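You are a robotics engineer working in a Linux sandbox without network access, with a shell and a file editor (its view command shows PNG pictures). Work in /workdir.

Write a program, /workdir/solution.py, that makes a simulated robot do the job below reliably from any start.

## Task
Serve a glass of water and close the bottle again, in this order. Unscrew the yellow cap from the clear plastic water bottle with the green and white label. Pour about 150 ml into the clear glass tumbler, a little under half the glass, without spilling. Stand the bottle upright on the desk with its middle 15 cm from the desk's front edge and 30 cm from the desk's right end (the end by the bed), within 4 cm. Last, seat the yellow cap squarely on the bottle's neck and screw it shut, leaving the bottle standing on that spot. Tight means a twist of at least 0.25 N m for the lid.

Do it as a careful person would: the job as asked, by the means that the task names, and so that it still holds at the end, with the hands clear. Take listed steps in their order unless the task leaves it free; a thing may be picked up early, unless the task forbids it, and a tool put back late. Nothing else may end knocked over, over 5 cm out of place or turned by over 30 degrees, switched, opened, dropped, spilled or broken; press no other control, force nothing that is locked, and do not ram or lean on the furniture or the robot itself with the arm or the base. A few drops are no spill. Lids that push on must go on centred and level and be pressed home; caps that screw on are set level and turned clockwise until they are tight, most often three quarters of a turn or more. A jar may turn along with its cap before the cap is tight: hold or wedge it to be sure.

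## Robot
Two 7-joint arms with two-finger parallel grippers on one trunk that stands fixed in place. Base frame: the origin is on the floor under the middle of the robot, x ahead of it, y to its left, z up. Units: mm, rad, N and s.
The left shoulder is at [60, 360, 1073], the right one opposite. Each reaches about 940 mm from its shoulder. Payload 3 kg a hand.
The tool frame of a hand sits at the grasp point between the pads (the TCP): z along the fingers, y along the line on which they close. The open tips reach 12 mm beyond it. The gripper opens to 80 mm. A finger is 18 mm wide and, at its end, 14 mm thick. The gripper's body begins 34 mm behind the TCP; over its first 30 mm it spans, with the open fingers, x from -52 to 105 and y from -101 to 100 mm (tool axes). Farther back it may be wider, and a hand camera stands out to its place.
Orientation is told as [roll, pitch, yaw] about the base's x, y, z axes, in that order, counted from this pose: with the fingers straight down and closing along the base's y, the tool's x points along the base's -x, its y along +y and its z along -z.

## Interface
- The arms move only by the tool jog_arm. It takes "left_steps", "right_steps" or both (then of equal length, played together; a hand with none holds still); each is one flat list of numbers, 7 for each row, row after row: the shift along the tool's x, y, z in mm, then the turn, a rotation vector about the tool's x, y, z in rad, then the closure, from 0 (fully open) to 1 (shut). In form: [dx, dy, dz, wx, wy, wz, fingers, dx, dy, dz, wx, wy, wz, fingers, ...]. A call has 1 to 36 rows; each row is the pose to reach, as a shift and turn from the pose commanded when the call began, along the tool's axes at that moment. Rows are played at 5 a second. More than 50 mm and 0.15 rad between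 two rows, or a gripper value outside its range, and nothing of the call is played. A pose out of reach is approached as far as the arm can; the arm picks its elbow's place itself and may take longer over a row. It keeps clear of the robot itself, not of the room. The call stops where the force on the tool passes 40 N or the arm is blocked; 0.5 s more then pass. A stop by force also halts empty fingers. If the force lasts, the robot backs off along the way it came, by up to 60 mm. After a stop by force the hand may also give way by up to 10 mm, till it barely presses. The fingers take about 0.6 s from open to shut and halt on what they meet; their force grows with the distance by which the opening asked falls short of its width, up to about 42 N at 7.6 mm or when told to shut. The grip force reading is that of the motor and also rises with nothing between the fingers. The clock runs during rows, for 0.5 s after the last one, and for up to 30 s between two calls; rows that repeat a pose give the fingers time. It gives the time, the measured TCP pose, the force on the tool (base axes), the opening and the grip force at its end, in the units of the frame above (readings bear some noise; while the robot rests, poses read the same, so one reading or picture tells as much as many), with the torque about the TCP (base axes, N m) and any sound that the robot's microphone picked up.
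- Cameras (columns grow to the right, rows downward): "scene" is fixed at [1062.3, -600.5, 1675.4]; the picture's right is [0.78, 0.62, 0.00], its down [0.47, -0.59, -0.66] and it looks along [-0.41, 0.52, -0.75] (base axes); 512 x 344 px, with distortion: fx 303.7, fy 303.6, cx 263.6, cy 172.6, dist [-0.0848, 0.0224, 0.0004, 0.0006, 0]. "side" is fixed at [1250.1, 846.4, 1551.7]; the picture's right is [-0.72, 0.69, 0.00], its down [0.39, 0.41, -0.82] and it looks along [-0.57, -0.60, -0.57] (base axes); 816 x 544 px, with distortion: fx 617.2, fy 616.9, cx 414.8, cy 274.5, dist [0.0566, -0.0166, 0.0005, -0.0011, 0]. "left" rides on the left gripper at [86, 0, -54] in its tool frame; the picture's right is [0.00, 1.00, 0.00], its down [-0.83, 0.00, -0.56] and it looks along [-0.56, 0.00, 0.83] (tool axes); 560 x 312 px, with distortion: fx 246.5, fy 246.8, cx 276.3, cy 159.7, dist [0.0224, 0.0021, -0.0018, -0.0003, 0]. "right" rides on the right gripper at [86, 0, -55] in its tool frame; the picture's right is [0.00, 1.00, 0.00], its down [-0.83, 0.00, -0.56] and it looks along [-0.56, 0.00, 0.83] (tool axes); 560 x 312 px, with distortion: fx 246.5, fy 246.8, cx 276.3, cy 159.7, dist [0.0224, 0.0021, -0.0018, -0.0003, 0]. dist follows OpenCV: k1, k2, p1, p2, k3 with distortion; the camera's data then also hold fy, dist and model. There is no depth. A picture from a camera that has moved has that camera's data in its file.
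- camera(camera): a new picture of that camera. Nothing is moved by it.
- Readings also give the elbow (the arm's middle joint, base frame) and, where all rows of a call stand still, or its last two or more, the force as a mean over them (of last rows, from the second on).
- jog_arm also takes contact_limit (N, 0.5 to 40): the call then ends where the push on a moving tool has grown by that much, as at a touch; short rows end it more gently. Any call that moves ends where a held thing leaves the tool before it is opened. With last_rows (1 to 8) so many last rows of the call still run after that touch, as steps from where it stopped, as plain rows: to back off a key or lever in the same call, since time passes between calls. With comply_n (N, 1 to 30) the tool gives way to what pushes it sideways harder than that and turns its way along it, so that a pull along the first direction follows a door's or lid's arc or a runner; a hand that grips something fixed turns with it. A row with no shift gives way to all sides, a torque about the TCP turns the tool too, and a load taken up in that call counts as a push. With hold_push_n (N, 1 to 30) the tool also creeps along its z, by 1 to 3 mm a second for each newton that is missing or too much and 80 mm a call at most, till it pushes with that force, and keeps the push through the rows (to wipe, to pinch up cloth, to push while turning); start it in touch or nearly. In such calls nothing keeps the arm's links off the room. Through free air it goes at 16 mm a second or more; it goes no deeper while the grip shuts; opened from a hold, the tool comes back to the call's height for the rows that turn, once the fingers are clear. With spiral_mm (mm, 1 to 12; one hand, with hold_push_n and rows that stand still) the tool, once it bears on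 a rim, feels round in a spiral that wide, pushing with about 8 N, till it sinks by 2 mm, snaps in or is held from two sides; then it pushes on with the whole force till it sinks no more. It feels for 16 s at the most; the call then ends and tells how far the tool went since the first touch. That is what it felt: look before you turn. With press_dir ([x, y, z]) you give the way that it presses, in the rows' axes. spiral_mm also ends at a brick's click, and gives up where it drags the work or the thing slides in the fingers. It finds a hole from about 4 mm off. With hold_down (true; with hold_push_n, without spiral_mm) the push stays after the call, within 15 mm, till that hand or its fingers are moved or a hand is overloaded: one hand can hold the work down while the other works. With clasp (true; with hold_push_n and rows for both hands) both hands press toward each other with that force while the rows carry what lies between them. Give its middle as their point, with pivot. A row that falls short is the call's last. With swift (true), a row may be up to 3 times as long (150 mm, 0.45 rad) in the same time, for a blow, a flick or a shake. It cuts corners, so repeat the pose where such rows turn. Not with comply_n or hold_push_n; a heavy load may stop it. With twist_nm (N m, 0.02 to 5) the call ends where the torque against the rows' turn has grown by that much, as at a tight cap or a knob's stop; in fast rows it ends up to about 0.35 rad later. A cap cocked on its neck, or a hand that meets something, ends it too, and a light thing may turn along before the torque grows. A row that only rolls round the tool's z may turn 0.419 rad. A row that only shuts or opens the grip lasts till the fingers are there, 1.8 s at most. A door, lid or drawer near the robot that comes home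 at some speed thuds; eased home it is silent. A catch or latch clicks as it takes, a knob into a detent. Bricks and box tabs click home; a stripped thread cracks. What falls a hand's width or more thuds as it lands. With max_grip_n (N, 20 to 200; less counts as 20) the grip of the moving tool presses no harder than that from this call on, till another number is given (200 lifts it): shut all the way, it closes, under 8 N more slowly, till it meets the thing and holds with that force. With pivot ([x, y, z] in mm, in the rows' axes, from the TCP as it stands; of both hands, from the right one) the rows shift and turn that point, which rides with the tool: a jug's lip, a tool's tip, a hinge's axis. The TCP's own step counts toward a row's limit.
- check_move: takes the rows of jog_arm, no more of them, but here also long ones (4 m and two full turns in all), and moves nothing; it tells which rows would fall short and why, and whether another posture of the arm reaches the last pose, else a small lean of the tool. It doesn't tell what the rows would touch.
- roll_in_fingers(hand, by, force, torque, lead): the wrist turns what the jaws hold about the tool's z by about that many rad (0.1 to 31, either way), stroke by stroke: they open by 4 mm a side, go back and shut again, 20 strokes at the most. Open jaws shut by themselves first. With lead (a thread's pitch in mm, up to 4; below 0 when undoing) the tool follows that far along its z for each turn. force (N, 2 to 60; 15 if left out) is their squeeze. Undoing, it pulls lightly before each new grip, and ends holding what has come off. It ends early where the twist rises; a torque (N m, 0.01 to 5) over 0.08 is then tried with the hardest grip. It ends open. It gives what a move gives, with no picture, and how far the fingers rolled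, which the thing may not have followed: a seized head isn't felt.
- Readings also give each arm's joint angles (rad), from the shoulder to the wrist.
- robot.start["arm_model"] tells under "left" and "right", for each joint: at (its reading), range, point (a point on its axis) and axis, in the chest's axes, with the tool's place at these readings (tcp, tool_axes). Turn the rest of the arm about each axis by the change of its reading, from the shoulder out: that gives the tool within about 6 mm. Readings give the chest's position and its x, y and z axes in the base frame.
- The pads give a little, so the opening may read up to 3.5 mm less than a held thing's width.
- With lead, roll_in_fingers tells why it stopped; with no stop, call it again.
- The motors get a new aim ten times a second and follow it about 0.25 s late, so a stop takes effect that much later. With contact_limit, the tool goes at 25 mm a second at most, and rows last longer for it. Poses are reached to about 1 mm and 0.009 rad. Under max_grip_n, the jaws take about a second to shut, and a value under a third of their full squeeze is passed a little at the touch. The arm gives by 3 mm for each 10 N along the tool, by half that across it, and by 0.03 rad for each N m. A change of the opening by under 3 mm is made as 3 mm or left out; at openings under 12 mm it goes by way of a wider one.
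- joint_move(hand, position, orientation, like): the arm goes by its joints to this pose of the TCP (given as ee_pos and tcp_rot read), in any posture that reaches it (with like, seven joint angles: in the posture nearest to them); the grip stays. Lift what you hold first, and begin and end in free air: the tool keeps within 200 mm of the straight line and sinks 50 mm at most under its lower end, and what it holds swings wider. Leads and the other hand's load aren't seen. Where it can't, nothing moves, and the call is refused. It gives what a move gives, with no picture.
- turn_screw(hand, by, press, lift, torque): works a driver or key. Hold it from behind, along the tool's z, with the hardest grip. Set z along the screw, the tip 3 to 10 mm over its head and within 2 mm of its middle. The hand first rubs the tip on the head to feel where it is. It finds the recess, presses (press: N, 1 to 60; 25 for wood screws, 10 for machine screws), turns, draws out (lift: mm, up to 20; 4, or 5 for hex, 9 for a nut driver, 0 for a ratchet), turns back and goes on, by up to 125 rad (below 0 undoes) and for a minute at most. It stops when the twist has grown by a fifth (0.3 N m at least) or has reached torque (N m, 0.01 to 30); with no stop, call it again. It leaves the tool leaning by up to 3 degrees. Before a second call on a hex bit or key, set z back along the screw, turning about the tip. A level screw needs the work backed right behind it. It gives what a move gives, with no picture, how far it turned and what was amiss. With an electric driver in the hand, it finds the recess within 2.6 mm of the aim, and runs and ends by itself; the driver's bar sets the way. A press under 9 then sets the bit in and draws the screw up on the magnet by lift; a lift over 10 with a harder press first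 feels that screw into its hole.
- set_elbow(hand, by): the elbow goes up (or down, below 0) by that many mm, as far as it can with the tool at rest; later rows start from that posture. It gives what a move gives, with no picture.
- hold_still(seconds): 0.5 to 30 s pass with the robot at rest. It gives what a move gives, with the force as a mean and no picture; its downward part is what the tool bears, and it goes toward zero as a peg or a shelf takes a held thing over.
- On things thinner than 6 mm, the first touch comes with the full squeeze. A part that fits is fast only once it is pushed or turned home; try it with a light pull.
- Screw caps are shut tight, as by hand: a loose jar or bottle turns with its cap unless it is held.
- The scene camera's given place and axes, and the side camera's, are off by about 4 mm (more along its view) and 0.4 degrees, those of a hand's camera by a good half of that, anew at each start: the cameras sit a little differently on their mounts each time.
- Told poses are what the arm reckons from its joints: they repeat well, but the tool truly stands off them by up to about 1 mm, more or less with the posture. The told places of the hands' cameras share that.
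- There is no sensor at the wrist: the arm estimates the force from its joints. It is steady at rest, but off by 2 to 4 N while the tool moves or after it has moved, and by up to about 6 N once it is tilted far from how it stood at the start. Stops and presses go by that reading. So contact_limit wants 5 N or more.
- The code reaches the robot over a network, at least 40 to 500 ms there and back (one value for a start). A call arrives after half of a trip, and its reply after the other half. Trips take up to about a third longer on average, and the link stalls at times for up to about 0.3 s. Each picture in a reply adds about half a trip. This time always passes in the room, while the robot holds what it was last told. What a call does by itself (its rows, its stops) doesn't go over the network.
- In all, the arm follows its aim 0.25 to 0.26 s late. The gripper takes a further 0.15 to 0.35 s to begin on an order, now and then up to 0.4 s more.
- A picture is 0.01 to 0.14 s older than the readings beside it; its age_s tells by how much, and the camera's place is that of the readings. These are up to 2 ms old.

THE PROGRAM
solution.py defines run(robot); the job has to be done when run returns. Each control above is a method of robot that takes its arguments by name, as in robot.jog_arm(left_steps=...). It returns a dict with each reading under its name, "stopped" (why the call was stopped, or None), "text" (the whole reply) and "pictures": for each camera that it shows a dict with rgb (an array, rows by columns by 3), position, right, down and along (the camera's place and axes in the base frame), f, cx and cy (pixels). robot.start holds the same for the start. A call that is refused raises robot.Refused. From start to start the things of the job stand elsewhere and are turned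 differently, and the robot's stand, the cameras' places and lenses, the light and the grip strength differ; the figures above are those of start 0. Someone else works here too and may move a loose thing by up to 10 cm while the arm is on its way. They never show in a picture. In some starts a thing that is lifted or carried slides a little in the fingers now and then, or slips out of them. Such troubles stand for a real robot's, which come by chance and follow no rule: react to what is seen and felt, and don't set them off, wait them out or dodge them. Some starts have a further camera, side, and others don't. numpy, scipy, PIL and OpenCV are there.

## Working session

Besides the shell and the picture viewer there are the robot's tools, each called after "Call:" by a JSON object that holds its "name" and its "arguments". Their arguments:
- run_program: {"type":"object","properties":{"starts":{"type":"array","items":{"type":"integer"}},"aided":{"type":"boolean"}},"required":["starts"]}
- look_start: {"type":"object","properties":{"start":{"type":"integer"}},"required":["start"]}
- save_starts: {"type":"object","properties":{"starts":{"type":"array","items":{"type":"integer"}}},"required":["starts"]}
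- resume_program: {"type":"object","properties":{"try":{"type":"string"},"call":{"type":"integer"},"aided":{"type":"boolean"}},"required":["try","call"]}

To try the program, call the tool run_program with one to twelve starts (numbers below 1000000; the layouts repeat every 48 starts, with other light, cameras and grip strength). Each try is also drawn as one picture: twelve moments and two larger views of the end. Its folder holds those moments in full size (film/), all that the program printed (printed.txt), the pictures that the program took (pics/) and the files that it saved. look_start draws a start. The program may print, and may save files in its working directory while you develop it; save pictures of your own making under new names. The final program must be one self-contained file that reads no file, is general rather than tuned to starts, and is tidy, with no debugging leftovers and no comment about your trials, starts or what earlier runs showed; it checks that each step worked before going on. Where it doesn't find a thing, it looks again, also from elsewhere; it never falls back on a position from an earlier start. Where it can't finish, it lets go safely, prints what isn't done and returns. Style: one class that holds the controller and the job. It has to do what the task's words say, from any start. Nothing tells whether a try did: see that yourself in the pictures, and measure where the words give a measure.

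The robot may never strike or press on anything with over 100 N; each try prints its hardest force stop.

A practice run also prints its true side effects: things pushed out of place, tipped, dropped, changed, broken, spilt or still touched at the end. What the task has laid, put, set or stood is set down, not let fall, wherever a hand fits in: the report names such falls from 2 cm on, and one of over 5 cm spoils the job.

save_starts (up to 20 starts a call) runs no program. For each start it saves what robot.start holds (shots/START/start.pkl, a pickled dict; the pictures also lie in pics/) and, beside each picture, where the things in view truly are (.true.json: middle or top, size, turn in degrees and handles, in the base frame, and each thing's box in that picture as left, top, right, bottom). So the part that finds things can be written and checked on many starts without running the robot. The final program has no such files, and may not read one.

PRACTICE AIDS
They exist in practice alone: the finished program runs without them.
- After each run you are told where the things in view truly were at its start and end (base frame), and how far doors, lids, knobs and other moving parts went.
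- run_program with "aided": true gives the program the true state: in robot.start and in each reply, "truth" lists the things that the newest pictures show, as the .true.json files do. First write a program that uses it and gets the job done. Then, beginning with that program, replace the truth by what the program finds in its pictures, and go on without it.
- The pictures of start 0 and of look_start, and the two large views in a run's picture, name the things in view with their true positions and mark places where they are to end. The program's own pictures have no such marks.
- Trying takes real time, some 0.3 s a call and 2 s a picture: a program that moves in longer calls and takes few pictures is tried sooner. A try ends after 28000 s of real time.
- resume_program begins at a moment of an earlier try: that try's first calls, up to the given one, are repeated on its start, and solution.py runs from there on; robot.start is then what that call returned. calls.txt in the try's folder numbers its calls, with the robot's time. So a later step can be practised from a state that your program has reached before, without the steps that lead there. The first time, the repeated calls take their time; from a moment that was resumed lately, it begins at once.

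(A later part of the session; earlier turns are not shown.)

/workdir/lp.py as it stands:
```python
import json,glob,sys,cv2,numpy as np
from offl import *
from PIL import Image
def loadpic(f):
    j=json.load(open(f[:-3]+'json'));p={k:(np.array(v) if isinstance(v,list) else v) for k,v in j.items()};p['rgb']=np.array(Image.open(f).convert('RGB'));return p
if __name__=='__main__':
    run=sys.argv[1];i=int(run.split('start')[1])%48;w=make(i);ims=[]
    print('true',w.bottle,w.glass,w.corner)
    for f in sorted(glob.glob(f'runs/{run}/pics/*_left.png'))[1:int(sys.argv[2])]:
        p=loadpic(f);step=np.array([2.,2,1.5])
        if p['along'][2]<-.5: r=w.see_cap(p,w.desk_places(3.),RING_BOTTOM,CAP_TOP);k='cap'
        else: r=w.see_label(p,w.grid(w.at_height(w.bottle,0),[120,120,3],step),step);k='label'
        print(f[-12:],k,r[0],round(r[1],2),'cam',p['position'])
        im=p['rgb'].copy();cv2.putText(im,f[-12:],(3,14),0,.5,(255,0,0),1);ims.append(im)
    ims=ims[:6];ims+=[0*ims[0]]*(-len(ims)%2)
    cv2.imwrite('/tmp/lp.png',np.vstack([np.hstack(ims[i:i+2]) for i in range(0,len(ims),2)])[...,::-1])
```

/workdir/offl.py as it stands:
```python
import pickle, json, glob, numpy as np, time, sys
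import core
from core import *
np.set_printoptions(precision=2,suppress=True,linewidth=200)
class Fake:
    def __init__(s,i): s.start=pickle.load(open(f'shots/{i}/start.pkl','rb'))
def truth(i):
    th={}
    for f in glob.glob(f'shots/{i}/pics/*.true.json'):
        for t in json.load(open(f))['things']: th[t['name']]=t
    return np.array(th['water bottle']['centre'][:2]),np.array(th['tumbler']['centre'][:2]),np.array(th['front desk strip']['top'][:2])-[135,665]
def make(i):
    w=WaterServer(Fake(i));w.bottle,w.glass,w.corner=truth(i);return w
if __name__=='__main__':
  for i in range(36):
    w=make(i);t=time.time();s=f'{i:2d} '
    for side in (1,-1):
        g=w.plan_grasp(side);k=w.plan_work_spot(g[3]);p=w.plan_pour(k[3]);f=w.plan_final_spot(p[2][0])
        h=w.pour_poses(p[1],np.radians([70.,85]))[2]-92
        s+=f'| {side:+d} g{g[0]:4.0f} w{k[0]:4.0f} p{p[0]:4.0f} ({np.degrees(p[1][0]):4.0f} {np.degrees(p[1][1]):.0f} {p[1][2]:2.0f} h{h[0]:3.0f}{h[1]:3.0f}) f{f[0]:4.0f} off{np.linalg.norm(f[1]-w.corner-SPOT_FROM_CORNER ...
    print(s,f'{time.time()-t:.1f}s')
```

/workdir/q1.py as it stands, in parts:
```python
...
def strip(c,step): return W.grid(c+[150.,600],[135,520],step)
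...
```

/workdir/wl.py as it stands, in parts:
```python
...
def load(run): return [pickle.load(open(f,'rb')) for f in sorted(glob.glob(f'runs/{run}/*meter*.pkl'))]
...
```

Call:
{"name": "run_program", "arguments": {"starts": [145,148,149,150,151,153,155,156,157,158,160,161]}}

```text
start 145: the program ran to its end; ended at 304 s after 180 calls; force stops 0; side effects: none; picture: runs/029_start145/film.png
truly, at the start (base frame, mm): water bottle middle [833.0, 457.0, 886.0], turned -2.0 degrees; tumbler middle [650.0, -120.0, 826.0], turned -91.0 degrees; front desk strip top [755.0, 185.0, 780.0], turned -90.0 degrees
truly, at the end (base frame, mm): water bottle middle [767.0, -178.0, 886.0], turned -49.0 degrees; tumbler middle [650.0, -120.0, 826.0], turned -91.0 degrees; front desk strip top [755.0, 185.0, 780.0], turned -90.0 degrees; lid middle [767.0, -178.0, 990.0], turned -100.0 degrees
truly, parts that move: lower blue folder cover turns from 0 (shut) to 178 (open) degrees: -0 at the start, -0 to -0 on the way, -0 at the end; upper blue folder cover turns from 0 (shut) to 178 (open) degrees: -0 at the start, -0 to -0 on the way, -0 at the end; socket one switch turns from -11 (shut) to 11 (open) degrees: -11 at the start, -11 to -11 on the way, -11 at the end; socket two switch turns from -11 (shut) to 11 (open) degrees: -11 at the start, -11 to -11 on the way, -11 at the end; socket three switch turns from -11 (shut) to 11 (open) degrees: -11 at the start, -11 to -11 on the way, -11 at the end; socket four switch turns from -11 (shut) to 11 (open) degrees: -11 at the start, -11 to -11 on the way, -11 at the end; number pad zero key slides from 0 (shut) to 3 (open) mm: -0 at the start, -0 to -0 on the way, -0 at the end; right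 key slides from 0 (shut) to 3 (open) mm: -0 at the start, -0 to -0 on the way, -0 at the end

start 148: the program ran to its end; ended at 267 s after 146 calls; force stops 0; side effects: none; picture: runs/029_start148/film.png
truly, at the start (base frame, mm): water bottle middle [711.0, 265.0, 886.0], turned -91.0 degrees; tumbler middle [766.0, 5.0, 826.0], turned -15.0 degrees; front desk strip top [805.0, 185.0, 780.0], turned -90.0 degrees; lid middle [711.0, 265.0, 990.0], turned -91.0 degrees
truly, at the end (base frame, mm): water bottle middle [811.0, -173.0, 886.0], turned -107.0 degrees; tumbler middle [766.0, 5.0, 826.0], turned -15.0 degrees; front desk strip top [805.0, 185.0, 780.0], turned -90.0 degrees; lid middle [811.0, -173.0, 990.0], turned -19.0 degrees
truly, parts that move: lower blue folder cover turns from 0 (shut) to 178 (open) degrees: -0 at the start, -0 to -0 on the way, -0 at the end; upper blue folder cover turns from 0 (shut) to 178 (open) degrees: -0 at the start, -0 to -0 on the way, -0 at the end; number pad dot key slides from 0 (shut) to 3 (open) mm: -0 at the start, -0 to -0 on the way, -0 at the end; number pad enter key slides from 0 (shut) to 3 (open) mm: -0 at the start, -0 to -0 on the way, -0 at the end; yellow folder cover turns from 0 (shut) to 178 (open) degrees: -0 at the start, -0 to -0 on the way, -0 at the end

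start 149: the program ran to its end; ended at 278 s after 161 calls; force stops 0; side effects: none; picture: runs/029_start149/film.png
truly, at the start (base frame, mm): water bottle middle [687.0, 218.0, 886.0], turned -107.0 degrees; tumbler middle [720.0, -20.0, 826.0], turned -111.0 degrees; front desk strip top [755.0, 185.0, 780.0], turned -90.0 degrees; lid middle [687.0, 218.0, 990.0], turned -107.0 degrees
truly, at the end (base frame, mm): water bottle middle [773.0, -182.0, 886.0], turned -125.0 degrees; tumbler middle [720.0, -20.0, 826.0], turned -111.0 degrees; front desk strip top [755.0, 185.0, 780.0], turned -90.0 degrees; lid middle [773.0, -182.0, 990.0], turned -15.0 degrees
truly, parts that move: lower blue folder cover turns from 0 (shut) to 178 (open) degrees: -0 at the start, -0 to -0 on the way, -0 at the end; upper blue folder cover turns from 0 (shut) to 178 (open) degrees: -0 at the start, -0 to -0 on the way, -0 at the end; yellow folder cover turns from 0 (shut) to 178 (open) degrees: -0 at the start, -0 to -0 on the way, -0 at the end; number pad enter key slides from 0 (shut) to 3 (open) mm: -0 at the start, -0 to -0 on the way, -0 at the end; number pad plus key slides from 0 (shut) to 3 (open) mm: -0 at the start, -0 to -0 on the way, -0 at the end; number pad zero key slides from 0 (shut) to 3 (open) mm: -0 at the start, -0 to -0 on the way, -0 at the end; right key slides from 0 (shut) to 3 (open) mm: -0 at the start, -0 to -0 on the way, -0 at the end; left key slides from 0 (shut) to 3 (open) mm: -0 at the start, -0 to -0 on the way, -0 at the end

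start 150: the program ran to its end; ended at 276 s after 150 calls; force stops 0; side effects: none; picture: runs/029_start150/film.png
truly, at the start (base frame, mm): water bottle middle [713.0, 237.0, 886.0], turned 109.0 degrees; tumbler middle [705.0, 7.0, 826.0], turned -74.0 degrees; front desk strip top [755.0, 185.0, 780.0], turned -90.0 degrees; lid middle [713.0, 237.0, 990.0], turned 109.0 degrees
truly, at the end (base frame, mm): water bottle middle [771.0, -181.0, 886.0], turned 98.0 degrees; tumbler middle [705.0, 7.0, 826.0], turned -74.0 degrees; front desk strip top [755.0, 185.0, 780.0], turned -90.0 degrees; lid middle [771.0, -181.0, 990.0], turned 178.0 degrees
truly, parts that move: lower blue folder cover turns from 0 (shut) to 178 (open) degrees: -0 at the start, -0 to -0 on the way, -0 at the end; upper blue folder cover turns from 0 (shut) to 178 (open) degrees: -0 at the start, -0 to -0 on the way, -0 at the end; yellow folder cover turns from 0 (shut) to 178 (open) degrees: -0 at the start, -0 to -0 on the way, -0 at the end; number pad zero key slides from 0 (shut) to 3 (open) mm: -0 at the start, -0 to -0 on the way, -0 at the end; right key slides from 0 (shut) to 3 (open) mm: -0 at the start, -0 to -0 on the way, -0 at the end; down key slides from 0 (shut) to 3 (open) mm: -0 at the start, -0 to -0 on the way, -0 at the end; number pad enter key slides from 0 (shut) to 3 (open) mm: -0 at the start, -0 to -0 on the way, -0 at the end; up key slides from 0 (shut) to 3 (open) mm: -0 at the start, -0 to -0 on the way, -0 at the end

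start 151: the program ran to its end; ended at 281 s after 192 calls; force stops 0; side effects: none; picture: runs/029_start151/film.png
truly, at the start (base frame, mm): water bottle middle [730.0, 542.0, 886.0], turned 162.0 degrees; tumbler middle [665.0, 246.0, 826.0], turned -50.0 degrees; front desk strip top [705.0, 235.0, 780.0], turned -90.0 degrees; lid middle [730.0, 542.0, 990.0], turned 162.0 degrees
truly, at the end (base frame, mm): water bottle middle [716.0, -128.0, 886.0], turned 131.0 degrees; tumbler middle [665.0, 246.0, 826.0], turned -50.0 degrees; front desk strip top [705.0, 235.0, 780.0], turned -90.0 degrees; lid middle [716.0, -128.0, 990.0], turned -177.0 degrees
truly, parts that move: socket one switch turns from -11 (shut) to 11 (open) degrees: -11 at the start, -11 to -11 on the way, -11 at the end; socket two switch turns from -11 (shut) to 11 (open) degrees: -11 at the start, -11 to -11 on the way, -11 at the end; socket three switch turns from -11 (shut) to 11 (open) degrees: -11 at the start, -11 to -11 on the way, -11 at the end; socket four switch turns from -11 (shut) to 11 (open) degrees: -11 at the start, -11 to -11 on the way, -11 at the end; lower blue folder cover turns from 0 (shut) to 178 (open) degrees: -0 at the start, -0 to -0 on the way, -0 at the end; number pad zero key slides from 0 (shut) to 3 (open) mm: -0 at the start, -0 to -0 on the way, -0 at the end; right key slides from 0 (shut) to 3 (open) mm: -0 at the start, -0 to -0 on the way, -0 at the end; number pad dot key slides from 0 (shut) to 3 (open) mm: -0 at the start, -0 to -0 on the way, -0 at the end

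start 153: the program ran to its end; ended at 263 s after 167 calls; force stops 0; side effects: none; picture: runs/029_start153/film.png
truly, at the start (base frame, mm): water bottle middle [672.0, 303.0, 886.0], turned 52.0 degrees; tumbler middle [752.0, 64.0, 826.0], turned 17.0 degrees; front desk strip top [755.0, 185.0, 780.0], turned -90.0 degrees; lid middle [672.0, 303.0, 990.0], turned 52.0 degrees
truly, at the end (base frame, mm): water bottle middle [771.0, -182.0, 886.0], turned 41.0 degrees; tumbler middle [752.0, 64.0, 826.0], turned 17.0 degrees; front desk strip top [755.0, 185.0, 780.0], turned -90.0 degrees; lid middle [771.0, -182.0, 990.0], turned 73.0 degrees
truly, parts that move: lower blue folder cover turns from 0 (shut) to 178 (open) degrees: -0 at the start, -0 to -0 on the way, -0 at the end; upper blue folder cover turns from 0 (shut) to 178 (open) degrees: -0 at the start, -0 to -0 on the way, -0 at the end; number pad zero key slides from 0 (shut) to 3 (open) mm: -0 at the start, -0 to -0 on the way, -0 at the end; right key slides from 0 (shut) to 3 (open) mm: -0 at the start, -0 to -0 on the way, -0 at the end; number pad dot key slides from 0 (shut) to 3 (open) mm: -0 at the start, -0 to -0 on the way, -0 at the end; down key slides from 0 (shut) to 3 (open) mm: -0 at the start, -0 to -0 on the way, -0 at the end; number pad enter key slides from 0 (shut) to 3 (open) mm: -0 at the start, -0 to -0 on the way, -0 at the end; number pad one key slides from 0 (shut) to 3 (open) mm: -0 at the start, -0 to -0 on the way, -0 at the end

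start 155: the program ran to its end; ended at 262 s after 171 calls; force stops 0; side effects: none; picture: runs/029_start155/film.png
truly, at the start (base frame, mm): water bottle middle [705.0, 155.0, 886.0], turned -108.0 degrees; tumbler middle [771.0, 20.0, 826.0], turned 5.0 degrees; front desk strip top [805.0, 185.0, 780.0], turned -90.0 degrees; lid middle [705.0, 155.0, 990.0], turned -108.0 degrees
truly, at the end (base frame, mm): water bottle middle [806.0, -169.0, 886.0], turned -107.0 degrees; tumbler middle [771.0, 20.0, 826.0], turned 5.0 degrees; front desk strip top [805.0, 185.0, 780.0], turned -90.0 degrees; lid middle [806.0, -169.0, 990.0], turned 169.0 degrees
truly, parts that move: lower blue folder cover turns from 0 (shut) to 178 (open) degrees: -0 at the start, -0 to -0 on the way, -0 at the end; upper blue folder cover turns from 0 (shut) to 178 (open) degrees: -0 at the start, -0 to -0 on the way, -0 at the end; number pad zero key slides from 0 (shut) to 3 (open) mm: -0 at the start, -0 to -0 on the way, -0 at the end; right key slides from 0 (shut) to 3 (open) mm: -0 at the start, -0 to -0 on the way, -0 at the end; down key slides from 0 (shut) to 3 (open) mm: -0 at the start, -0 to -0 on the way, -0 at the end; left key slides from 0 (shut) to 3 (open) mm: -0 at the start, -0 to -0 on the way, -0 at the end; right ctrl key slides from 0 (shut) to 3 (open) mm: -0 at the start, -0 to -0 on the way, -0 at the end; number pad enter key slides from 0 (shut) to 3 (open) mm: -0 at the start, -0 to -0 on the way, -0 at the end

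start 156: the program ran to its end; ended at 295 s after 148 calls; force stops 0; side effects: none; picture: runs/029_start156/film.png
truly, at the start (base frame, mm): water bottle middle [649.0, 271.0, 886.0], turned 3.0 degrees; tumbler middle [690.0, -28.0, 826.0], turned -27.0 degrees; front desk strip top [755.0, 185.0, 780.0], turned -90.0 degrees; lid middle [649.0, 271.0, 990.0], turned 3.0 degrees
truly, at the end (base frame, mm): water bottle middle [770.0, -180.0, 886.0], turned -40.0 degrees; tumbler middle [690.0, -28.0, 826.0], turned -27.0 degrees; front desk strip top [755.0, 185.0, 780.0], turned -90.0 degrees; lid middle [770.0, -180.0, 990.0], turned 98.0 degrees
truly, parts that move: lower blue folder cover turns from 0 (shut) to 178 (open) degrees: -0 at the start, -0 to -0 on the way, -0 at the end; upper blue folder cover turns from 0 (shut) to 178 (open) degrees: -0 at the start, -0 to -0 on the way, -0 at the end; number pad zero key slides from 0 (shut) to 3 (open) mm: -0 at the start, -0 to -0 on the way, -0 at the end; right key slides from 0 (shut) to 3 (open) mm: -0 at the start, -0 to -0 on the way, -0 at the end; number pad dot key slides from 0 (shut) to 3 (open) mm: -0 at the start, -0 to -0 on the way, -0 at the end; number pad enter key slides from 0 (shut) to 3 (open) mm: -0 at the start, -0 to -0 on the way, -0 at the end; number pad one key slides from 0 (shut) to 3 (open) mm: -0 at the start, -0 to -0 on the way, -0 at the end; number pad two key slides from 0 (shut) to 3 (open) mm: -0 at the start, -0 to -0 on the way, -0 at the end

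start 157: the program ran to its end; ended at 258 s after 145 calls; force stops 0; side effects: none; picture: runs/029_start157/film.png
truly, at the start (base frame, mm): water bottle middle [795.0, 164.0, 886.0], turned 149.0 degrees; tumbler middle [784.0, -113.0, 826.0], turned 97.0 degrees; front desk strip top [705.0, 135.0, 780.0], turned -90.0 degrees; lid middle [795.0, 164.0, 990.0], turned 149.0 degrees
truly, at the end (base frame, mm): water bottle middle [721.0, -223.0, 886.0], turned 126.0 degrees; tumbler middle [784.0, -113.0, 826.0], turned 97.0 degrees; front desk strip top [705.0, 135.0, 780.0], turned -90.0 degrees; lid middle [721.0, -223.0, 990.0], turned -156.0 degrees
truly, parts that move: lower blue folder cover turns from 0 (shut) to 178 (open) degrees: -0 at the start, -0 to -0 on the way, -0 at the end; upper blue folder cover turns from 0 (shut) to 178 (open) degrees: -0 at the start, -0 to -0 on the way, -0 at the end; yellow folder cover turns from 0 (shut) to 178 (open) degrees: -0 at the start, -0 to -0 on the way, -0 at the end; number pad zero key slides from 0 (shut) to 3 (open) mm: -0 at the start, -0 to -0 on the way, -0 at the end; right key slides from 0 (shut) to 3 (open) mm: -0 at the start, -0 to -0 on the way, -0 at the end; number pad dot key slides from 0 (shut) to 3 (open) mm: -0 at the start, -0 to -0 on the way, -0 at the end; number pad enter key slides from 0 (shut) to 3 (open) mm: -0 at the start, -0 to -0 on the way, -0 at the end

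start 158: the program ran to its end; ended at 239 s after 151 calls; force stops 0; side effects: none; picture: runs/029_start158/film.png
truly, at the start (base frame, mm): water bottle middle [712.0, 126.0, 886.0], turned 165.0 degrees; tumbler middle [669.0, 11.0, 826.0], turned 46.0 degrees; front desk strip top [755.0, 135.0, 780.0], turned -90.0 degrees; lid middle [712.0, 126.0, 990.0], turned 165.0 degrees
truly, at the end (base frame, mm): water bottle middle [763.0, -222.0, 886.0], turned 159.0 degrees; tumbler middle [669.0, 11.0, 826.0], turned 46.0 degrees; front desk strip top [755.0, 135.0, 780.0], turned -90.0 degrees; lid middle [763.0, -222.0, 990.0], turned -173.0 degrees
truly, parts that move: lower blue folder cover turns from 0 (shut) to 178 (open) degrees: -0 at the start, -0 to -0 on the way, -0 at the end; upper blue folder cover turns from 0 (shut) to 178 (open) degrees: -0 at the start, -0 to -0 on the way, -0 at the end; yellow folder cover turns from 0 (shut) to 178 (open) degrees: -0 at the start, -0 to -0 on the way, -0 at the end; number pad zero key slides from 0 (shut) to 3 (open) mm: -0 at the start, -0 to -0 on the way, -0 at the end

start 160: the program ran to its end; ended at 268 s after 168 calls; force stops 0; side effects: none; picture: runs/029_start160/film.png
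truly, at the start (base frame, mm): water bottle middle [832.0, 351.0, 886.0], turned 104.0 degrees; tumbler middle [697.0, 78.0, 826.0], turned 55.0 degrees; front desk strip top [755.0, 235.0, 780.0], turned -90.0 degrees; lid middle [832.0, 351.0, 990.0], turned 104.0 degrees
truly, at the end (base frame, mm): water bottle middle [775.0, -138.0, 886.0], turned 78.0 degrees; tumbler middle [697.0, 78.0, 826.0], turned 55.0 degrees; front desk strip top [755.0, 235.0, 780.0], turned -90.0 degrees; lid middle [775.0, -138.0, 990.0], turned 125.0 degrees
truly, parts that move: lower blue folder cover turns from 0 (shut) to 178 (open) degrees: -0 at the start, -0 to -0 on the way, -0 at the end; upper blue folder cover turns from 0 (shut) to 178 (open) degrees: -0 at the start, -0 to -0 on the way, -0 at the end; yellow folder cover turns from 0 (shut) to 178 (open) degrees: -0 at the start, -0 to -0 on the way, -0 at the end; socket one switch turns from -11 (shut) to 11 (open) degrees: -11 at the start, -11 to -11 on the way, -11 at the end; socket two switch turns from -11 (shut) to 11 (open) degrees: -11 at the start, -11 to -11 on the way, -11 at the end; number pad zero key slides from 0 (shut) to 3 (open) mm: -0 at the start, -0 to -0 on the way, -0 at the end; right key slides from 0 (shut) to 3 (open) mm: -0 at the start, -0 to -0 on the way, -0 at the end; down key slides from 0 (shut) to 3 (open) mm: -0 at the start, -0 to -0 on the way, -0 at the end

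start 161: the program ran to its end; ended at 272 s after 153 calls; force stops 0; side effects: none; picture: runs/029_start161/film.png
truly, at the start (base frame, mm): water bottle middle [786.0, 481.0, 886.0], turned -90.0 degrees; tumbler middle [869.0, -32.0, 826.0], turned -12.0 degrees; front desk strip top [755.0, 135.0, 780.0], turned -90.0 degrees; lid middle [786.0, 481.0, 990.0], turned -90.0 degrees
truly, at the end (base frame, mm): water bottle middle [761.0, -217.0, 886.0], turned -142.0 degrees; tumbler middle [869.0, -32.0, 826.0], turned -12.0 degrees; front desk strip top [755.0, 135.0, 780.0], turned -90.0 degrees; lid middle [761.0, -217.0, 990.0], turned -61.0 degrees
truly, parts that move: lower blue folder cover turns from 0 (shut) to 178 (open) degrees: -0 at the start, -0 to -0 on the way, -0 at the end; upper blue folder cover turns from 0 (shut) to 178 (open) degrees: -0 at the start, -0 to -0 on the way, -0 at the end; yellow folder cover turns from 0 (shut) to 178 (open) degrees: -0 at the start, -0 to -0 on the way, -0 at the end; socket one switch turns from -11 (shut) to 11 (open) degrees: -11 at the start, -11 to -11 on the way, -11 at the end; socket two switch turns from -11 (shut) to 11 (open) degrees: -11 at the start, -11 to -11 on the way, -11 at the end; socket three switch turns from -11 (shut) to 11 (open) degrees: -11 at the start, -11 to -11 on the way, -11 at the end; number pad zero key slides from 0 (shut) to 3 (open) mm: -0 at the start, -0 to -0 on the way, -0 at the end; right key slides from 0 (shut) to 3 (open) mm: -0 at the start, -0 to -0 on the way, -0 at the end
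```

```bash
cd /workdir && cmp solution.py final_v3.py && cmp solution.py runs/029_start161/solution.py && echo same; python3 wl2.py 'runs/029_*'; python3 - <<'EOF'
import glob,json,numpy as np
for run in sorted(glob.glob('/workdir/runs/029_*')):
    pr=open(run+'/printed.txt').read().strip()
    calls=[l.split() for l in open(run+'/calls.txt') if l.strip()]
    seq=''
    for f in sorted(glob.glob(run+'/pics/*_left.json')+glob.glob(run+'/pics/*_right.json')):
        if '/000_' in f: continue
        j=json.load(open(f));z=j['position'][2]
        seq+=('L' if z<842 else 'l' if z<1000 else '^') if 'left' in f else ('c' if z<905 else 'r')
    print(run[-3:],repr(pr[:60]),'rolls',sum(c[-1]=='roll_in_fingers' for c in calls),seq)
EOF
```

```text
same
145 '' rolls 2 rr^rrrlLLLrlrrrcrlrlrrrrrrrrrrrrrrrrrrrrllLLLcrrcccrrrrr
148 '' rolls 2 rr^rrrlLLLrlrrrcrlrlrrrrrrrrrrrrrrrrrrrllLLLcrrrrr
149 '' rolls 2 rr^rrrlLLLrlrrrcrlLLLrlrlrrrrrrrrrrrrrrrrrrrllLLLcrrrrr
150 '' rolls 2 rr^rrrlLLLrlrrrcrlrlrrrrrrrrrrrrrrrrrrllLLLcrrrrr
151 '' rolls 2 rr^^^rlLLLrlLLLrlrrrcrlrlrrrrrrrrrrrrrrrrrrrrrrrlLLLlLLLcrrrrr
153 '' rolls 2 rr^rrrlLLLrlrrrcrlrlrrrrrrrrrrrrrrrrrrrrrrrlLLLlLLLcrrrrrr
155 '' rolls 2 rr^rrrlLLLrlrrrcrlrlrrrrrrrrrrrrrrrrrrrrrlLLLlLLLlLLLcrrrrr
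156 '' rolls 2 rr^rrrlLLLrlrrrcrlrlrrrrrrrrrrrrrrrrrrllLLLcrrrrrr
157 '' rolls 2 rr^rrrlLLLrlrrrcrlrlrrrrrrrrrrrrrrrrrrrllLLLcrrrrrr
158 '' rolls 2 rr^rrrlLLLrlrrrcrlrlrrrrrrrrrrrrrrrrrrrrrllLLLcrrrrr
160 '' rolls 2 rr^rrrlLLLrlLLLrlrrrcrlrlrrrrrrrrrrrrrrrrrrrrllLLLcrrrrr
161 '' rolls 2 rr^rrrlLLLrlrrrcrlrlrrrrrrrrrrrrrrrrrrrllLLLcrrrrr
```

View /tmp/af.png

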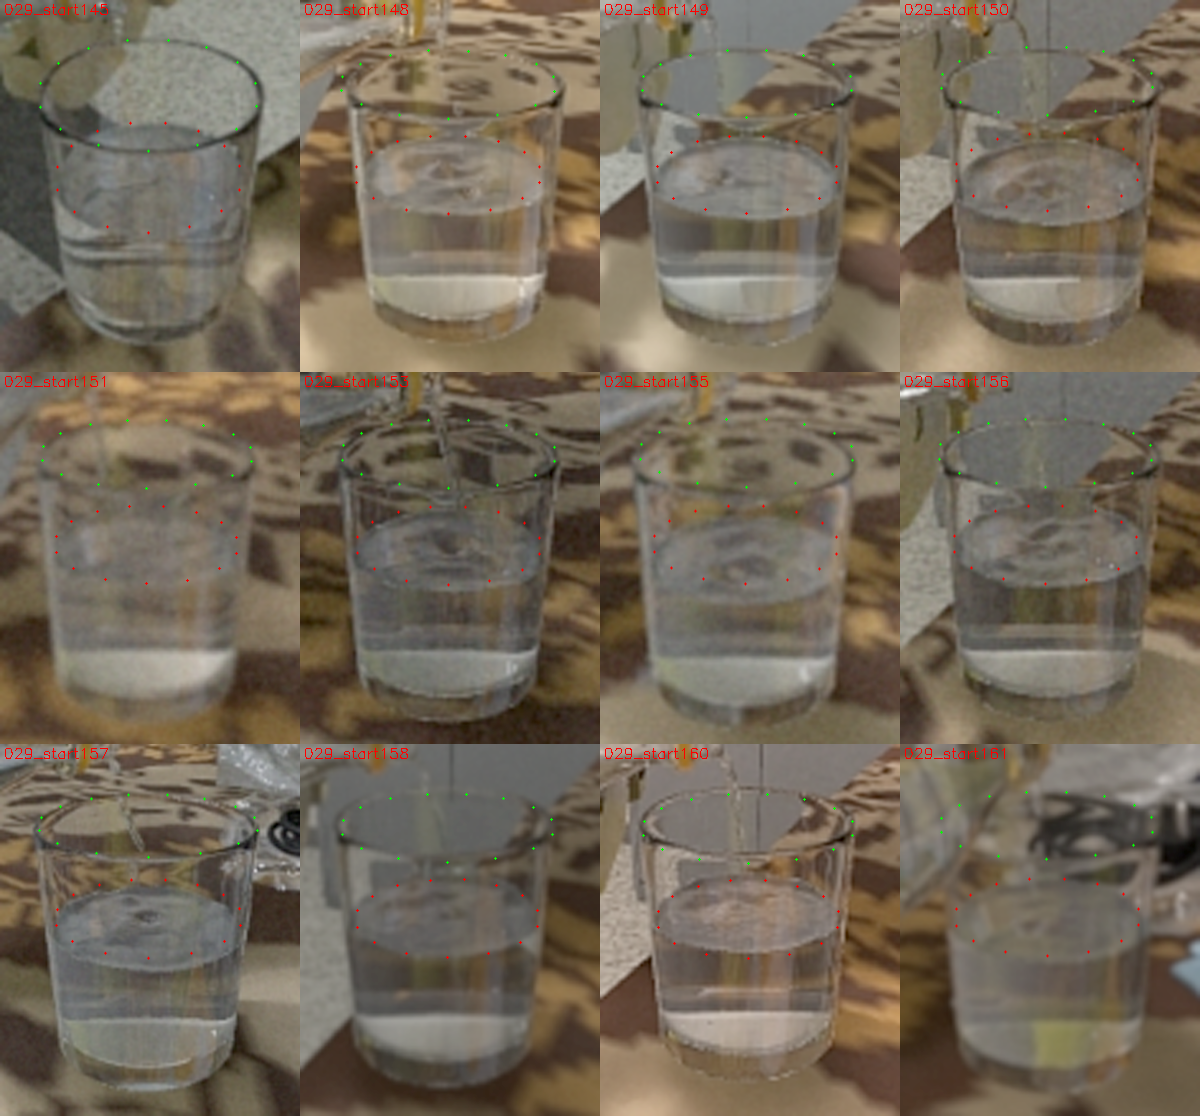

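```bash
cd /workdir && cat > ev.py <<'EOF'
from lp import *
def tile(f,s=0.5):
    im=cv2.resize(loadpic(f)['rgb'],None,fx=s,fy=s,interpolation=cv2.INTER_AREA);im=(255*(im/255.)**.75).astype(np.uint8)
    cv2.putText(im,f.split('start')[1][:3]+' '+f.split('/')[-1][:-4],(3,12),0,.42,(255,0,0),1);return im
ims=[]
F=sorted(glob.glob('runs/029_start145/pics/*_right.png'))[-12:-4];ims+=[tile(f) for f in F]
for n in (149,151,153,155,160):
    F=sorted(glob.glob(f'runs/029_start{n}/pics/*_left.png'))[1:];z=[loadpic(f)['position'][2] for f in F]
    k=''.join('L' if a<842 else 'l' if a<1000 else '^' for a in z)
    idx=[i for i in range(len(k)) if k[i:i+4]=='lLLL'][1:-1]
    for i in idx:
        j=max(a for a in range(i) if k[a]=='L');ims+=[tile(F[j]),tile(F[i])]
ims+=[0*ims[0]]*(-len(ims)%4)
cv2.imwrite('/tmp/lp.png',np.vstack([np.hstack(ims[i:i+4]) for i in range(0,len(ims),4)])[...,::-1])
EOF
python3 ev.py
```

```text
(no output)
```

View /tmp/lp.png

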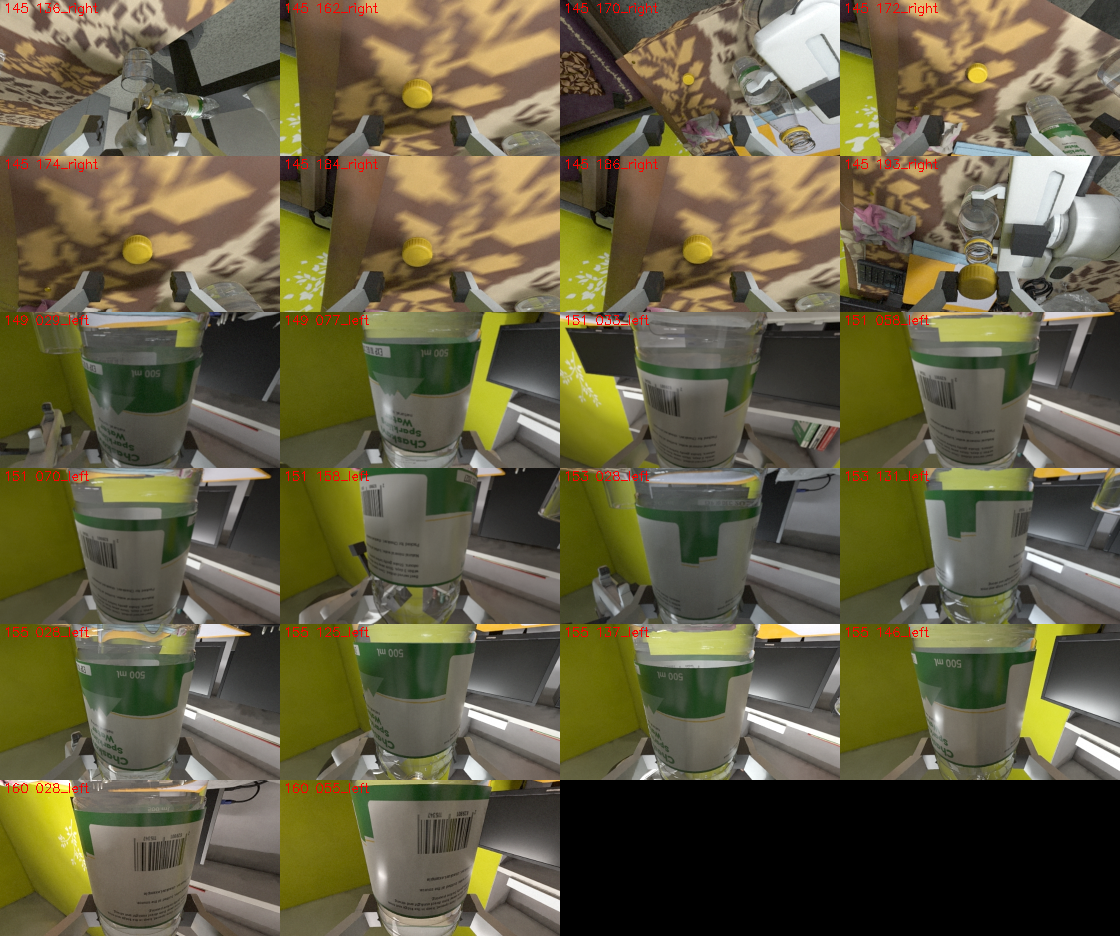

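Call:
{"name": "run_program", "arguments": {"starts": [182,190,162,164,166,168,169,171,173,176,180,191]}}

```text
start 182: the program ran to its end; ended at 359 s after 223 calls; force stops 0; side effects: none; picture: runs/030_start182/film.png
truly, at the start (base frame, mm): water bottle middle [840.0, 221.0, 886.0], turned 2.0 degrees; tumbler middle [694.0, -287.0, 826.0], turned 106.0 degrees; front desk strip top [755.0, 185.0, 780.0], turned -90.0 degrees; lid middle [840.0, 221.0, 990.0], turned 2.0 degrees
truly, at the end (base frame, mm): water bottle middle [772.0, -184.0, 886.0], turned -20.0 degrees; tumbler middle [694.0, -287.0, 826.0], turned 106.0 degrees; front desk strip top [755.0, 185.0, 780.0], turned -90.0 degrees; lid middle [772.0, -184.0, 990.0], turned 11.0 degrees
truly, parts that move: lower blue folder cover turns from 0 (shut) to 178 (open) degrees: -0 at the start, -0 to -0 on the way, -0 at the end; upper blue folder cover turns from 0 (shut) to 178 (open) degrees: -0 at the start, -0 to -0 on the way, -0 at the end; left key slides from 0 (shut) to 3 (open) mm: -0 at the start, -0 to -0 on the way, -0 at the end; down key slides from 0 (shut) to 3 (open) mm: -0 at the start, -0 to -0 on the way, -0 at the end; right key slides from 0 (shut) to 3 (open) mm: -0 at the start, -0 to -0 on the way, -0 at the end; number pad zero key slides from 0 (shut) to 3 (open) mm: -0 at the start, -0 to -0 on the way, -0 at the end; number pad dot key slides from 0 (shut) to 3 (open) mm: -0 at the start, -0 to -0 on the way, -0 at the end; up key slides from 0 (shut) to 3 (open) mm: -0 at the start, -0 to -0 on the way, -0 at the end

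start 190: the program ran to its end; ended at 345 s after 191 calls; force stops 0; side effects: none; picture: runs/030_start190/film.png
truly, at the start (base frame, mm): water bottle middle [825.0, 64.0, 886.0], turned 1.0 degrees; tumbler middle [919.0, -181.0, 826.0], turned 149.0 degrees; front desk strip top [805.0, 185.0, 780.0], turned -90.0 degrees; lid middle [825.0, 64.0, 990.0], turned 1.0 degrees
truly, at the end (base frame, mm): water bottle middle [808.0, -173.0, 886.0], turned -3.0 degrees; tumbler middle [919.0, -181.0, 826.0], turned 149.0 degrees; front desk strip top [805.0, 185.0, 780.0], turned -90.0 degrees; lid middle [808.0, -173.0, 990.0], turned 49.0 degrees
truly, parts that move: lower blue folder cover turns from 0 (shut) to 178 (open) degrees: -0 at the start, -0 to -0 on the way, -0 at the end; upper blue folder cover turns from 0 (shut) to 178 (open) degrees: -0 at the start, -0 to -0 on the way, -0 at the end; yellow folder cover turns from 0 (shut) to 178 (open) degrees: -0 at the start, -0 to -0 on the way, -0 at the end; number pad zero key slides from 0 (shut) to 3 (open) mm: -0 at the start, -0 to -0 on the way, -0 at the end; right key slides from 0 (shut) to 3 (open) mm: -0 at the start, -0 to -0 on the way, -0 at the end; number pad dot key slides from 0 (shut) to 3 (open) mm: -0 at the start, -0 to -0 on the way, -0 at the end; down key slides from 0 (shut) to 3 (open) mm: -0 at the start, -0 to -0 on the way, -0 at the end; number pad enter key slides from 0 (shut) to 3 (open) mm: -0 at the start, -0 to -0 on the way, -0 at the end

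start 162: the program ran to its end; ended at 242 s after 148 calls; force stops 0; side effects: none; picture: runs/030_start162/film.png
truly, at the start (base frame, mm): water bottle middle [823.0, 122.0, 886.0], turned 37.0 degrees; tumbler middle [768.0, -15.0, 826.0], turned 78.0 degrees; front desk strip top [755.0, 185.0, 780.0], turned -90.0 degrees; lid middle [823.0, 122.0, 990.0], turned 37.0 degrees
truly, at the end (base frame, mm): water bottle middle [774.0, -181.0, 886.0], turned 17.0 degrees; tumbler middle [768.0, -15.0, 826.0], turned 78.0 degrees; front desk strip top [755.0, 185.0, 780.0], turned -90.0 degrees; lid middle [774.0, -181.0, 990.0], turned -25.0 degrees
truly, parts that move: lower blue folder cover turns from 0 (shut) to 178 (open) degrees: -0 at the start, -0 to -0 on the way, -0 at the end; upper blue folder cover turns from 0 (shut) to 178 (open) degrees: -0 at the start, -0 to -0 on the way, -0 at the end; yellow folder cover turns from 0 (shut) to 178 (open) degrees: -0 at the start, -0 to -0 on the way, -0 at the end; number pad zero key slides from 0 (shut) to 3 (open) mm: -0 at the start, -0 to -0 on the way, -0 at the end; right key slides from 0 (shut) to 3 (open) mm: -0 at the start, -0 to -0 on the way, -0 at the end; number pad dot key slides from 0 (shut) to 3 (open) mm: -0 at the start, -0 to -0 on the way, -0 at the end; down key slides from 0 (shut) to 3 (open) mm: -0 at the start, -0 to -0 on the way, -0 at the end; left key slides from 0 (shut) to 3 (open) mm: -0 at the start, -0 to -0 on the way, -0 at the end

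start 164: the program ran to its end; ended at 253 s after 153 calls; force stops 0; side effects: none; picture: runs/030_start164/film.png
truly, at the start (base frame, mm): water bottle middle [860.0, 325.0, 886.0], turned -16.0 degrees; tumbler middle [782.0, -86.0, 826.0], turned 30.0 degrees; front desk strip top [755.0, 135.0, 780.0], turned -90.0 degrees; lid middle [860.0, 325.0, 990.0], turned -16.0 degrees
truly, at the end (base frame, mm): water bottle middle [757.0, -224.0, 886.0], turned -52.0 degrees; tumbler middle [782.0, -86.0, 826.0], turned 30.0 degrees; front desk strip top [755.0, 135.0, 780.0], turned -90.0 degrees; lid middle [757.0, -224.0, 990.0], turned -20.0 degrees
truly, parts that move: lower blue folder cover turns from 0 (shut) to 178 (open) degrees: -0 at the start, -0 to -0 on the way, -0 at the end; upper blue folder cover turns from 0 (shut) to 178 (open) degrees: -0 at the start, -0 to -0 on the way, -0 at the end; yellow folder cover turns from 0 (shut) to 178 (open) degrees: -0 at the start, -0 to -0 on the way, -0 at the end; socket one switch turns from -11 (shut) to 11 (open) degrees: -11 at the start, -11 to -11 on the way, -11 at the end; socket two switch turns from -11 (shut) to 11 (open) degrees: -11 at the start, -11 to -11 on the way, -11 at the end; socket three switch turns from -11 (shut) to 11 (open) degrees: -11 at the start, -11 to -11 on the way, -11 at the end; number pad zero key slides from 0 (shut) to 3 (open) mm: -0 at the start, -0 to -0 on the way, -0 at the end; right key slides from 0 (shut) to 3 (open) mm: -0 at the start, -0 to -0 on the way, -0 at the end

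start 166: the program ran to its end; ended at 230 s after 152 calls; force stops 0; side effects: none; picture: runs/030_start166/film.png
truly, at the start (base frame, mm): water bottle middle [703.0, 417.0, 886.0], turned 17.0 degrees; tumbler middle [754.0, 1.0, 826.0], turned 153.0 degrees; front desk strip top [705.0, 235.0, 780.0], turned -90.0 degrees; lid middle [703.0, 417.0, 990.0], turned 17.0 degrees
truly, at the end (base frame, mm): water bottle middle [720.0, -131.0, 886.0], turned -19.0 degrees; tumbler middle [754.0, 1.0, 826.0], turned 153.0 degrees; front desk strip top [705.0, 235.0, 780.0], turned -90.0 degrees; lid middle [720.0, -131.0, 990.0], turned 22.0 degrees
truly, parts that move: lower blue folder cover turns from 0 (shut) to 178 (open) degrees: -0 at the start, -0 to -0 on the way, -0 at the end; upper blue folder cover turns from 0 (shut) to 178 (open) degrees: -0 at the start, -0 to -0 on the way, -0 at the end; yellow folder cover turns from 0 (shut) to 178 (open) degrees: -0 at the start, -0 to -0 on the way, -0 at the end; socket one switch turns from -11 (shut) to 11 (open) degrees: -11 at the start, -11 to -11 on the way, -11 at the end; number pad zero key slides from 0 (shut) to 3 (open) mm: -0 at the start, -0 to -0 on the way, -0 at the end; right key slides from 0 (shut) to 3 (open) mm: -0 at the start, -0 to -0 on the way, -0 at the end; number pad dot key slides from 0 (shut) to 3 (open) mm: -0 at the start, -0 to -0 on the way, -0 at the end; down key slides from 0 (shut) to 3 (open) mm: -0 at the start, -0 to -0 on the way, -0 at the end

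start 168: the program ran to its end; ended at 146 s after 91 calls; force stops 0; side effects: water tipped; picture: runs/030_start168/film.png
truly, at the start (base frame, mm): water bottle middle [849.0, 185.0, 886.0], turned -90.0 degrees; tumbler middle [843.0, -82.0, 826.0], turned -55.0 degrees; front desk strip top [805.0, 185.0, 780.0], turned -90.0 degrees; lid middle [849.0, 185.0, 990.0], turned -90.0 degrees
truly, at the end (base frame, mm): water bottle middle [726.0, -8.0, 812.0], turned -26.0 degrees; tumbler middle [843.0, -82.0, 826.0], turned -55.0 degrees; front desk strip top [805.0, 185.0, 780.0], turned -90.0 degrees; lid middle [682.0, -102.0, 812.0], turned -26.0 degrees
truly, parts that move: lower blue folder cover turns from 0 (shut) to 178 (open) degrees: -0 at the start, -0 to -0 on the way, -0 at the end; upper blue folder cover turns from 0 (shut) to 178 (open) degrees: -0 at the start, -0 to -0 on the way, -0 at the end; yellow folder cover turns from 0 (shut) to 178 (open) degrees: -0 at the start, -0 to -0 on the way, -0 at the end
Trouble: the bottle does not stand before the left hand.
Trouble: the bottle is not to be seen.
Trouble: the bottle is not to be seen.
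Not done: unscrewing the cap, pouring the water, standing the bottle on its spot, screwing the cap shut.

start 169: the program ran to its end; ended at 238 s after 151 calls; force stops 0; side effects: none; picture: runs/030_start169/film.png
truly, at the start (base frame, mm): water bottle middle [781.0, 252.0, 886.0], turned 38.0 degrees; tumbler middle [830.0, -21.0, 826.0], turned 100.0 degrees; front desk strip top [705.0, 185.0, 780.0], turned -90.0 degrees; lid middle [781.0, 252.0, 990.0], turned 38.0 degrees
truly, at the end (base frame, mm): water bottle middle [720.0, -180.0, 886.0], turned 9.0 degrees; tumbler middle [830.0, -21.0, 826.0], turned 100.0 degrees; front desk strip top [705.0, 185.0, 780.0], turned -90.0 degrees; lid middle [720.0, -180.0, 990.0], turned 84.0 degrees
truly, parts that move: lower blue folder cover turns from 0 (shut) to 178 (open) degrees: -0 at the start, -0 to -0 on the way, -0 at the end; upper blue folder cover turns from 0 (shut) to 178 (open) degrees: -0 at the start, -0 to -0 on the way, -0 at the end; yellow folder cover turns from 0 (shut) to 178 (open) degrees: -0 at the start, -0 to -0 on the way, -0 at the end; number pad zero key slides from 0 (shut) to 3 (open) mm: -0 at the start, -0 to -0 on the way, -0 at the end; right key slides from 0 (shut) to 3 (open) mm: -0 at the start, -0 to -0 on the way, -0 at the end; down key slides from 0 (shut) to 3 (open) mm: -0 at the start, -0 to -0 on the way, -0 at the end; left key slides from 0 (shut) to 3 (open) mm: -0 at the start, -0 to -0 on the way, -0 at the end; right ctrl key slides from 0 (shut) to 3 (open) mm: -0 at the start, -0 to -0 on the way, -0 at the end

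start 171: the program ran to its end; ended at 264 s after 148 calls; force stops 0; side effects: none; picture: runs/030_start171/film.png
truly, at the start (base frame, mm): water bottle middle [778.0, 266.0, 886.0], turned -158.0 degrees; tumbler middle [765.0, 109.0, 826.0], turned -163.0 degrees; front desk strip top [755.0, 185.0, 780.0], turned -90.0 degrees; lid middle [778.0, 266.0, 990.0], turned -158.0 degrees
truly, at the end (base frame, mm): water bottle middle [773.0, -184.0, 886.0], turned -170.0 degrees; tumbler middle [765.0, 109.0, 826.0], turned -163.0 degrees; front desk strip top [755.0, 185.0, 780.0], turned -90.0 degrees; lid middle [773.0, -184.0, 990.0], turned -108.0 degrees
truly, parts that move: lower blue folder cover turns from 0 (shut) to 178 (open) degrees: -0 at the start, -0 to -0 on the way, -0 at the end; upper blue folder cover turns from 0 (shut) to 178 (open) degrees: -0 at the start, -0 to -0 on the way, -0 at the end; socket one switch turns from -11 (shut) to 11 (open) degrees: -11 at the start, -11 to -11 on the way, -11 at the end; yellow folder cover turns from 0 (shut) to 178 (open) degrees: -0 at the start, -0 to -0 on the way, -0 at the end; number pad zero key slides from 0 (shut) to 3 (open) mm: -0 at the start, -0 to -0 on the way, -0 at the end; right key slides from 0 (shut) to 3 (open) mm: -0 at the start, -0 to -0 on the way, -0 at the end; down key slides from 0 (shut) to 3 (open) mm: -0 at the start, -0 to -0 on the way, -0 at the end; number pad dot key slides from 0 (shut) to 3 (open) mm: -0 at the start, -0 to -0 on the way, -0 at the end

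start 173: the program ran to its end; ended at 244 s after 174 calls; force stops 0; side effects: none; picture: runs/030_start173/film.png
truly, at the start (base frame, mm): water bottle middle [699.0, 268.0, 886.0], turned -131.0 degrees; tumbler middle [778.0, 132.0, 826.0], turned -152.0 degrees; front desk strip top [755.0, 185.0, 780.0], turned -90.0 degrees; lid middle [699.0, 268.0, 990.0], turned -131.0 degrees
truly, at the end (base frame, mm): water bottle middle [770.0, -175.0, 886.0], turned -169.0 degrees; tumbler middle [778.0, 132.0, 826.0], turned -152.0 degrees; front desk strip top [755.0, 185.0, 780.0], turned -90.0 degrees; lid middle [770.0, -175.0, 990.0], turned -107.0 degrees
truly, parts that move: number pad zero key slides from 0 (shut) to 3 (open) mm: -0 at the start, -0 to -0 on the way, -0 at the end; number pad enter key slides from 0 (shut) to 3 (open) mm: -0 at the start, -0 to -0 on the way, -0 at the end; lower blue folder cover turns from 0 (shut) to 178 (open) degrees: -0 at the start, -0 to -0 on the way, -0 at the end; upper blue folder cover turns from 0 (shut) to 178 (open) degrees: -0 at the start, -0 to -0 on the way, -0 at the end; yellow folder cover turns from 0 (shut) to 178 (open) degrees: -0 at the start, -0 to -0 on the way, -0 at the end

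start 176: the program ran to its end; ended at 254 s after 147 calls; force stops 0; side effects: none; picture: runs/030_start176/film.png
truly, at the start (base frame, mm): water bottle middle [728.0, 312.0, 886.0], turned 113.0 degrees; tumbler middle [715.0, 112.0, 826.0], turned 57.0 degrees; front desk strip top [705.0, 235.0, 780.0], turned -90.0 degrees; lid middle [728.0, 312.0, 990.0], turned 113.0 degrees
truly, at the end (base frame, mm): water bottle middle [722.0, -130.0, 886.0], turned 80.0 degrees; tumbler middle [715.0, 112.0, 826.0], turned 57.0 degrees; front desk strip top [705.0, 235.0, 780.0], turned -90.0 degrees; lid middle [722.0, -130.0, 990.0], turned 22.0 degrees
truly, parts that move: lower blue folder cover turns from 0 (shut) to 178 (open) degrees: -0 at the start, -0 to -0 on the way, -0 at the end; upper blue folder cover turns from 0 (shut) to 178 (open) degrees: -0 at the start, -0 to -0 on the way, -0 at the end; socket one switch turns from -11 (shut) to 11 (open) degrees: -11 at the start, -11 to -11 on the way, -11 at the end; number pad zero key slides from 0 (shut) to 3 (open) mm: -0 at the start, -0 to -0 on the way, -0 at the end; right key slides from 0 (shut) to 3 (open) mm: -0 at the start, -0 to -0 on the way, -0 at the end; down key slides from 0 (shut) to 3 (open) mm: -0 at the start, -0 to -0 on the way, -0 at the end; left key slides from 0 (shut) to 3 (open) mm: -0 at the start, -0 to -0 on the way, -0 at the end; number pad enter key slides from 0 (shut) to 3 (open) mm: -0 at the start, -0 to -0 on the way, -0 at the end

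start 180: the program ran to its end; ended at 317 s after 160 calls; force stops 0; side effects: none; picture: runs/030_start180/film.png
truly, at the start (base frame, mm): water bottle middle [814.0, 46.0, 886.0], turned -76.0 degrees; tumbler middle [703.0, 118.0, 826.0], turned 135.0 degrees; front desk strip top [755.0, 185.0, 780.0], turned -90.0 degrees; lid middle [814.0, 46.0, 990.0], turned -76.0 degrees
truly, at the end (base frame, mm): water bottle middle [771.0, -182.0, 886.0], turned -49.0 degrees; tumbler middle [703.0, 118.0, 826.0], turned 135.0 degrees; front desk strip top [755.0, 185.0, 780.0], turned -90.0 degrees; lid middle [771.0, -182.0, 990.0], turned -92.0 degrees
truly, parts that move: lower blue folder cover turns from 0 (shut) to 178 (open) degrees: -0 at the start, -0 to -0 on the way, -0 at the end; upper blue folder cover turns from 0 (shut) to 178 (open) degrees: -0 at the start, -0 to -0 on the way, -0 at the end; number pad zero key slides from 0 (shut) to 3 (open) mm: -0 at the start, -0 to -0 on the way, -0 at the end; right key slides from 0 (shut) to 3 (open) mm: -0 at the start, -0 to -0 on the way, -0 at the end; number pad dot key slides from 0 (shut) to 3 (open) mm: -0 at the start, -0 to -0 on the way, -0 at the end; yellow folder cover turns from 0 (shut) to 178 (open) degrees: -0 at the start, -0 to -0 on the way, -0 at the end; down key slides from 0 (shut) to 3 (open) mm: -0 at the start, -0 to -0 on the way, -0 at the end

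start 191: the program ran to its end; ended at 298 s after 173 calls; force stops 0; side effects: none; picture: runs/030_start191/film.png
truly, at the start (base frame, mm): water bottle middle [775.0, 489.0, 886.0], turned -23.0 degrees; tumbler middle [681.0, 165.0, 826.0], turned -32.0 degrees; front desk strip top [755.0, 235.0, 780.0], turned -90.0 degrees; lid middle [775.0, 489.0, 990.0], turned -23.0 degrees
truly, at the end (base frame, mm): water bottle middle [780.0, -146.0, 886.0], turned -77.0 degrees; tumbler middle [681.0, 165.0, 826.0], turned -32.0 degrees; front desk strip top [755.0, 235.0, 780.0], turned -90.0 degrees; lid middle [780.0, -146.0, 990.0], turned -76.0 degrees
truly, parts that move: socket one switch turns from -11 (shut) to 11 (open) degrees: -11 at the start, -11 to -11 on the way, -11 at the end; socket two switch turns from -11 (shut) to 11 (open) degrees: -11 at the start, -11 to -11 on the way, -11 at the end; socket three switch turns from -11 (shut) to 11 (open) degrees: -11 at the start, -11 to -11 on the way, -11 at the end; lower blue folder cover turns from 0 (shut) to 178 (open) degrees: -0 at the start, -0 to -0 on the way, -0 at the end; upper blue folder cover turns from 0 (shut) to 178 (open) degrees: -0 at the start, -0 to -0 on the way, -0 at the end; number pad zero key slides from 0 (shut) to 3 (open) mm: -0 at the start, -0 to -0 on the way, -0 at the end; right key slides from 0 (shut) to 3 (open) mm: -0 at the start, -0 to -0 on the way, -0 at the end; number pad dot key slides from 0 (shut) to 3 (open) mm: -0 at the start, -0 to -0 on the way, -0 at the end
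```

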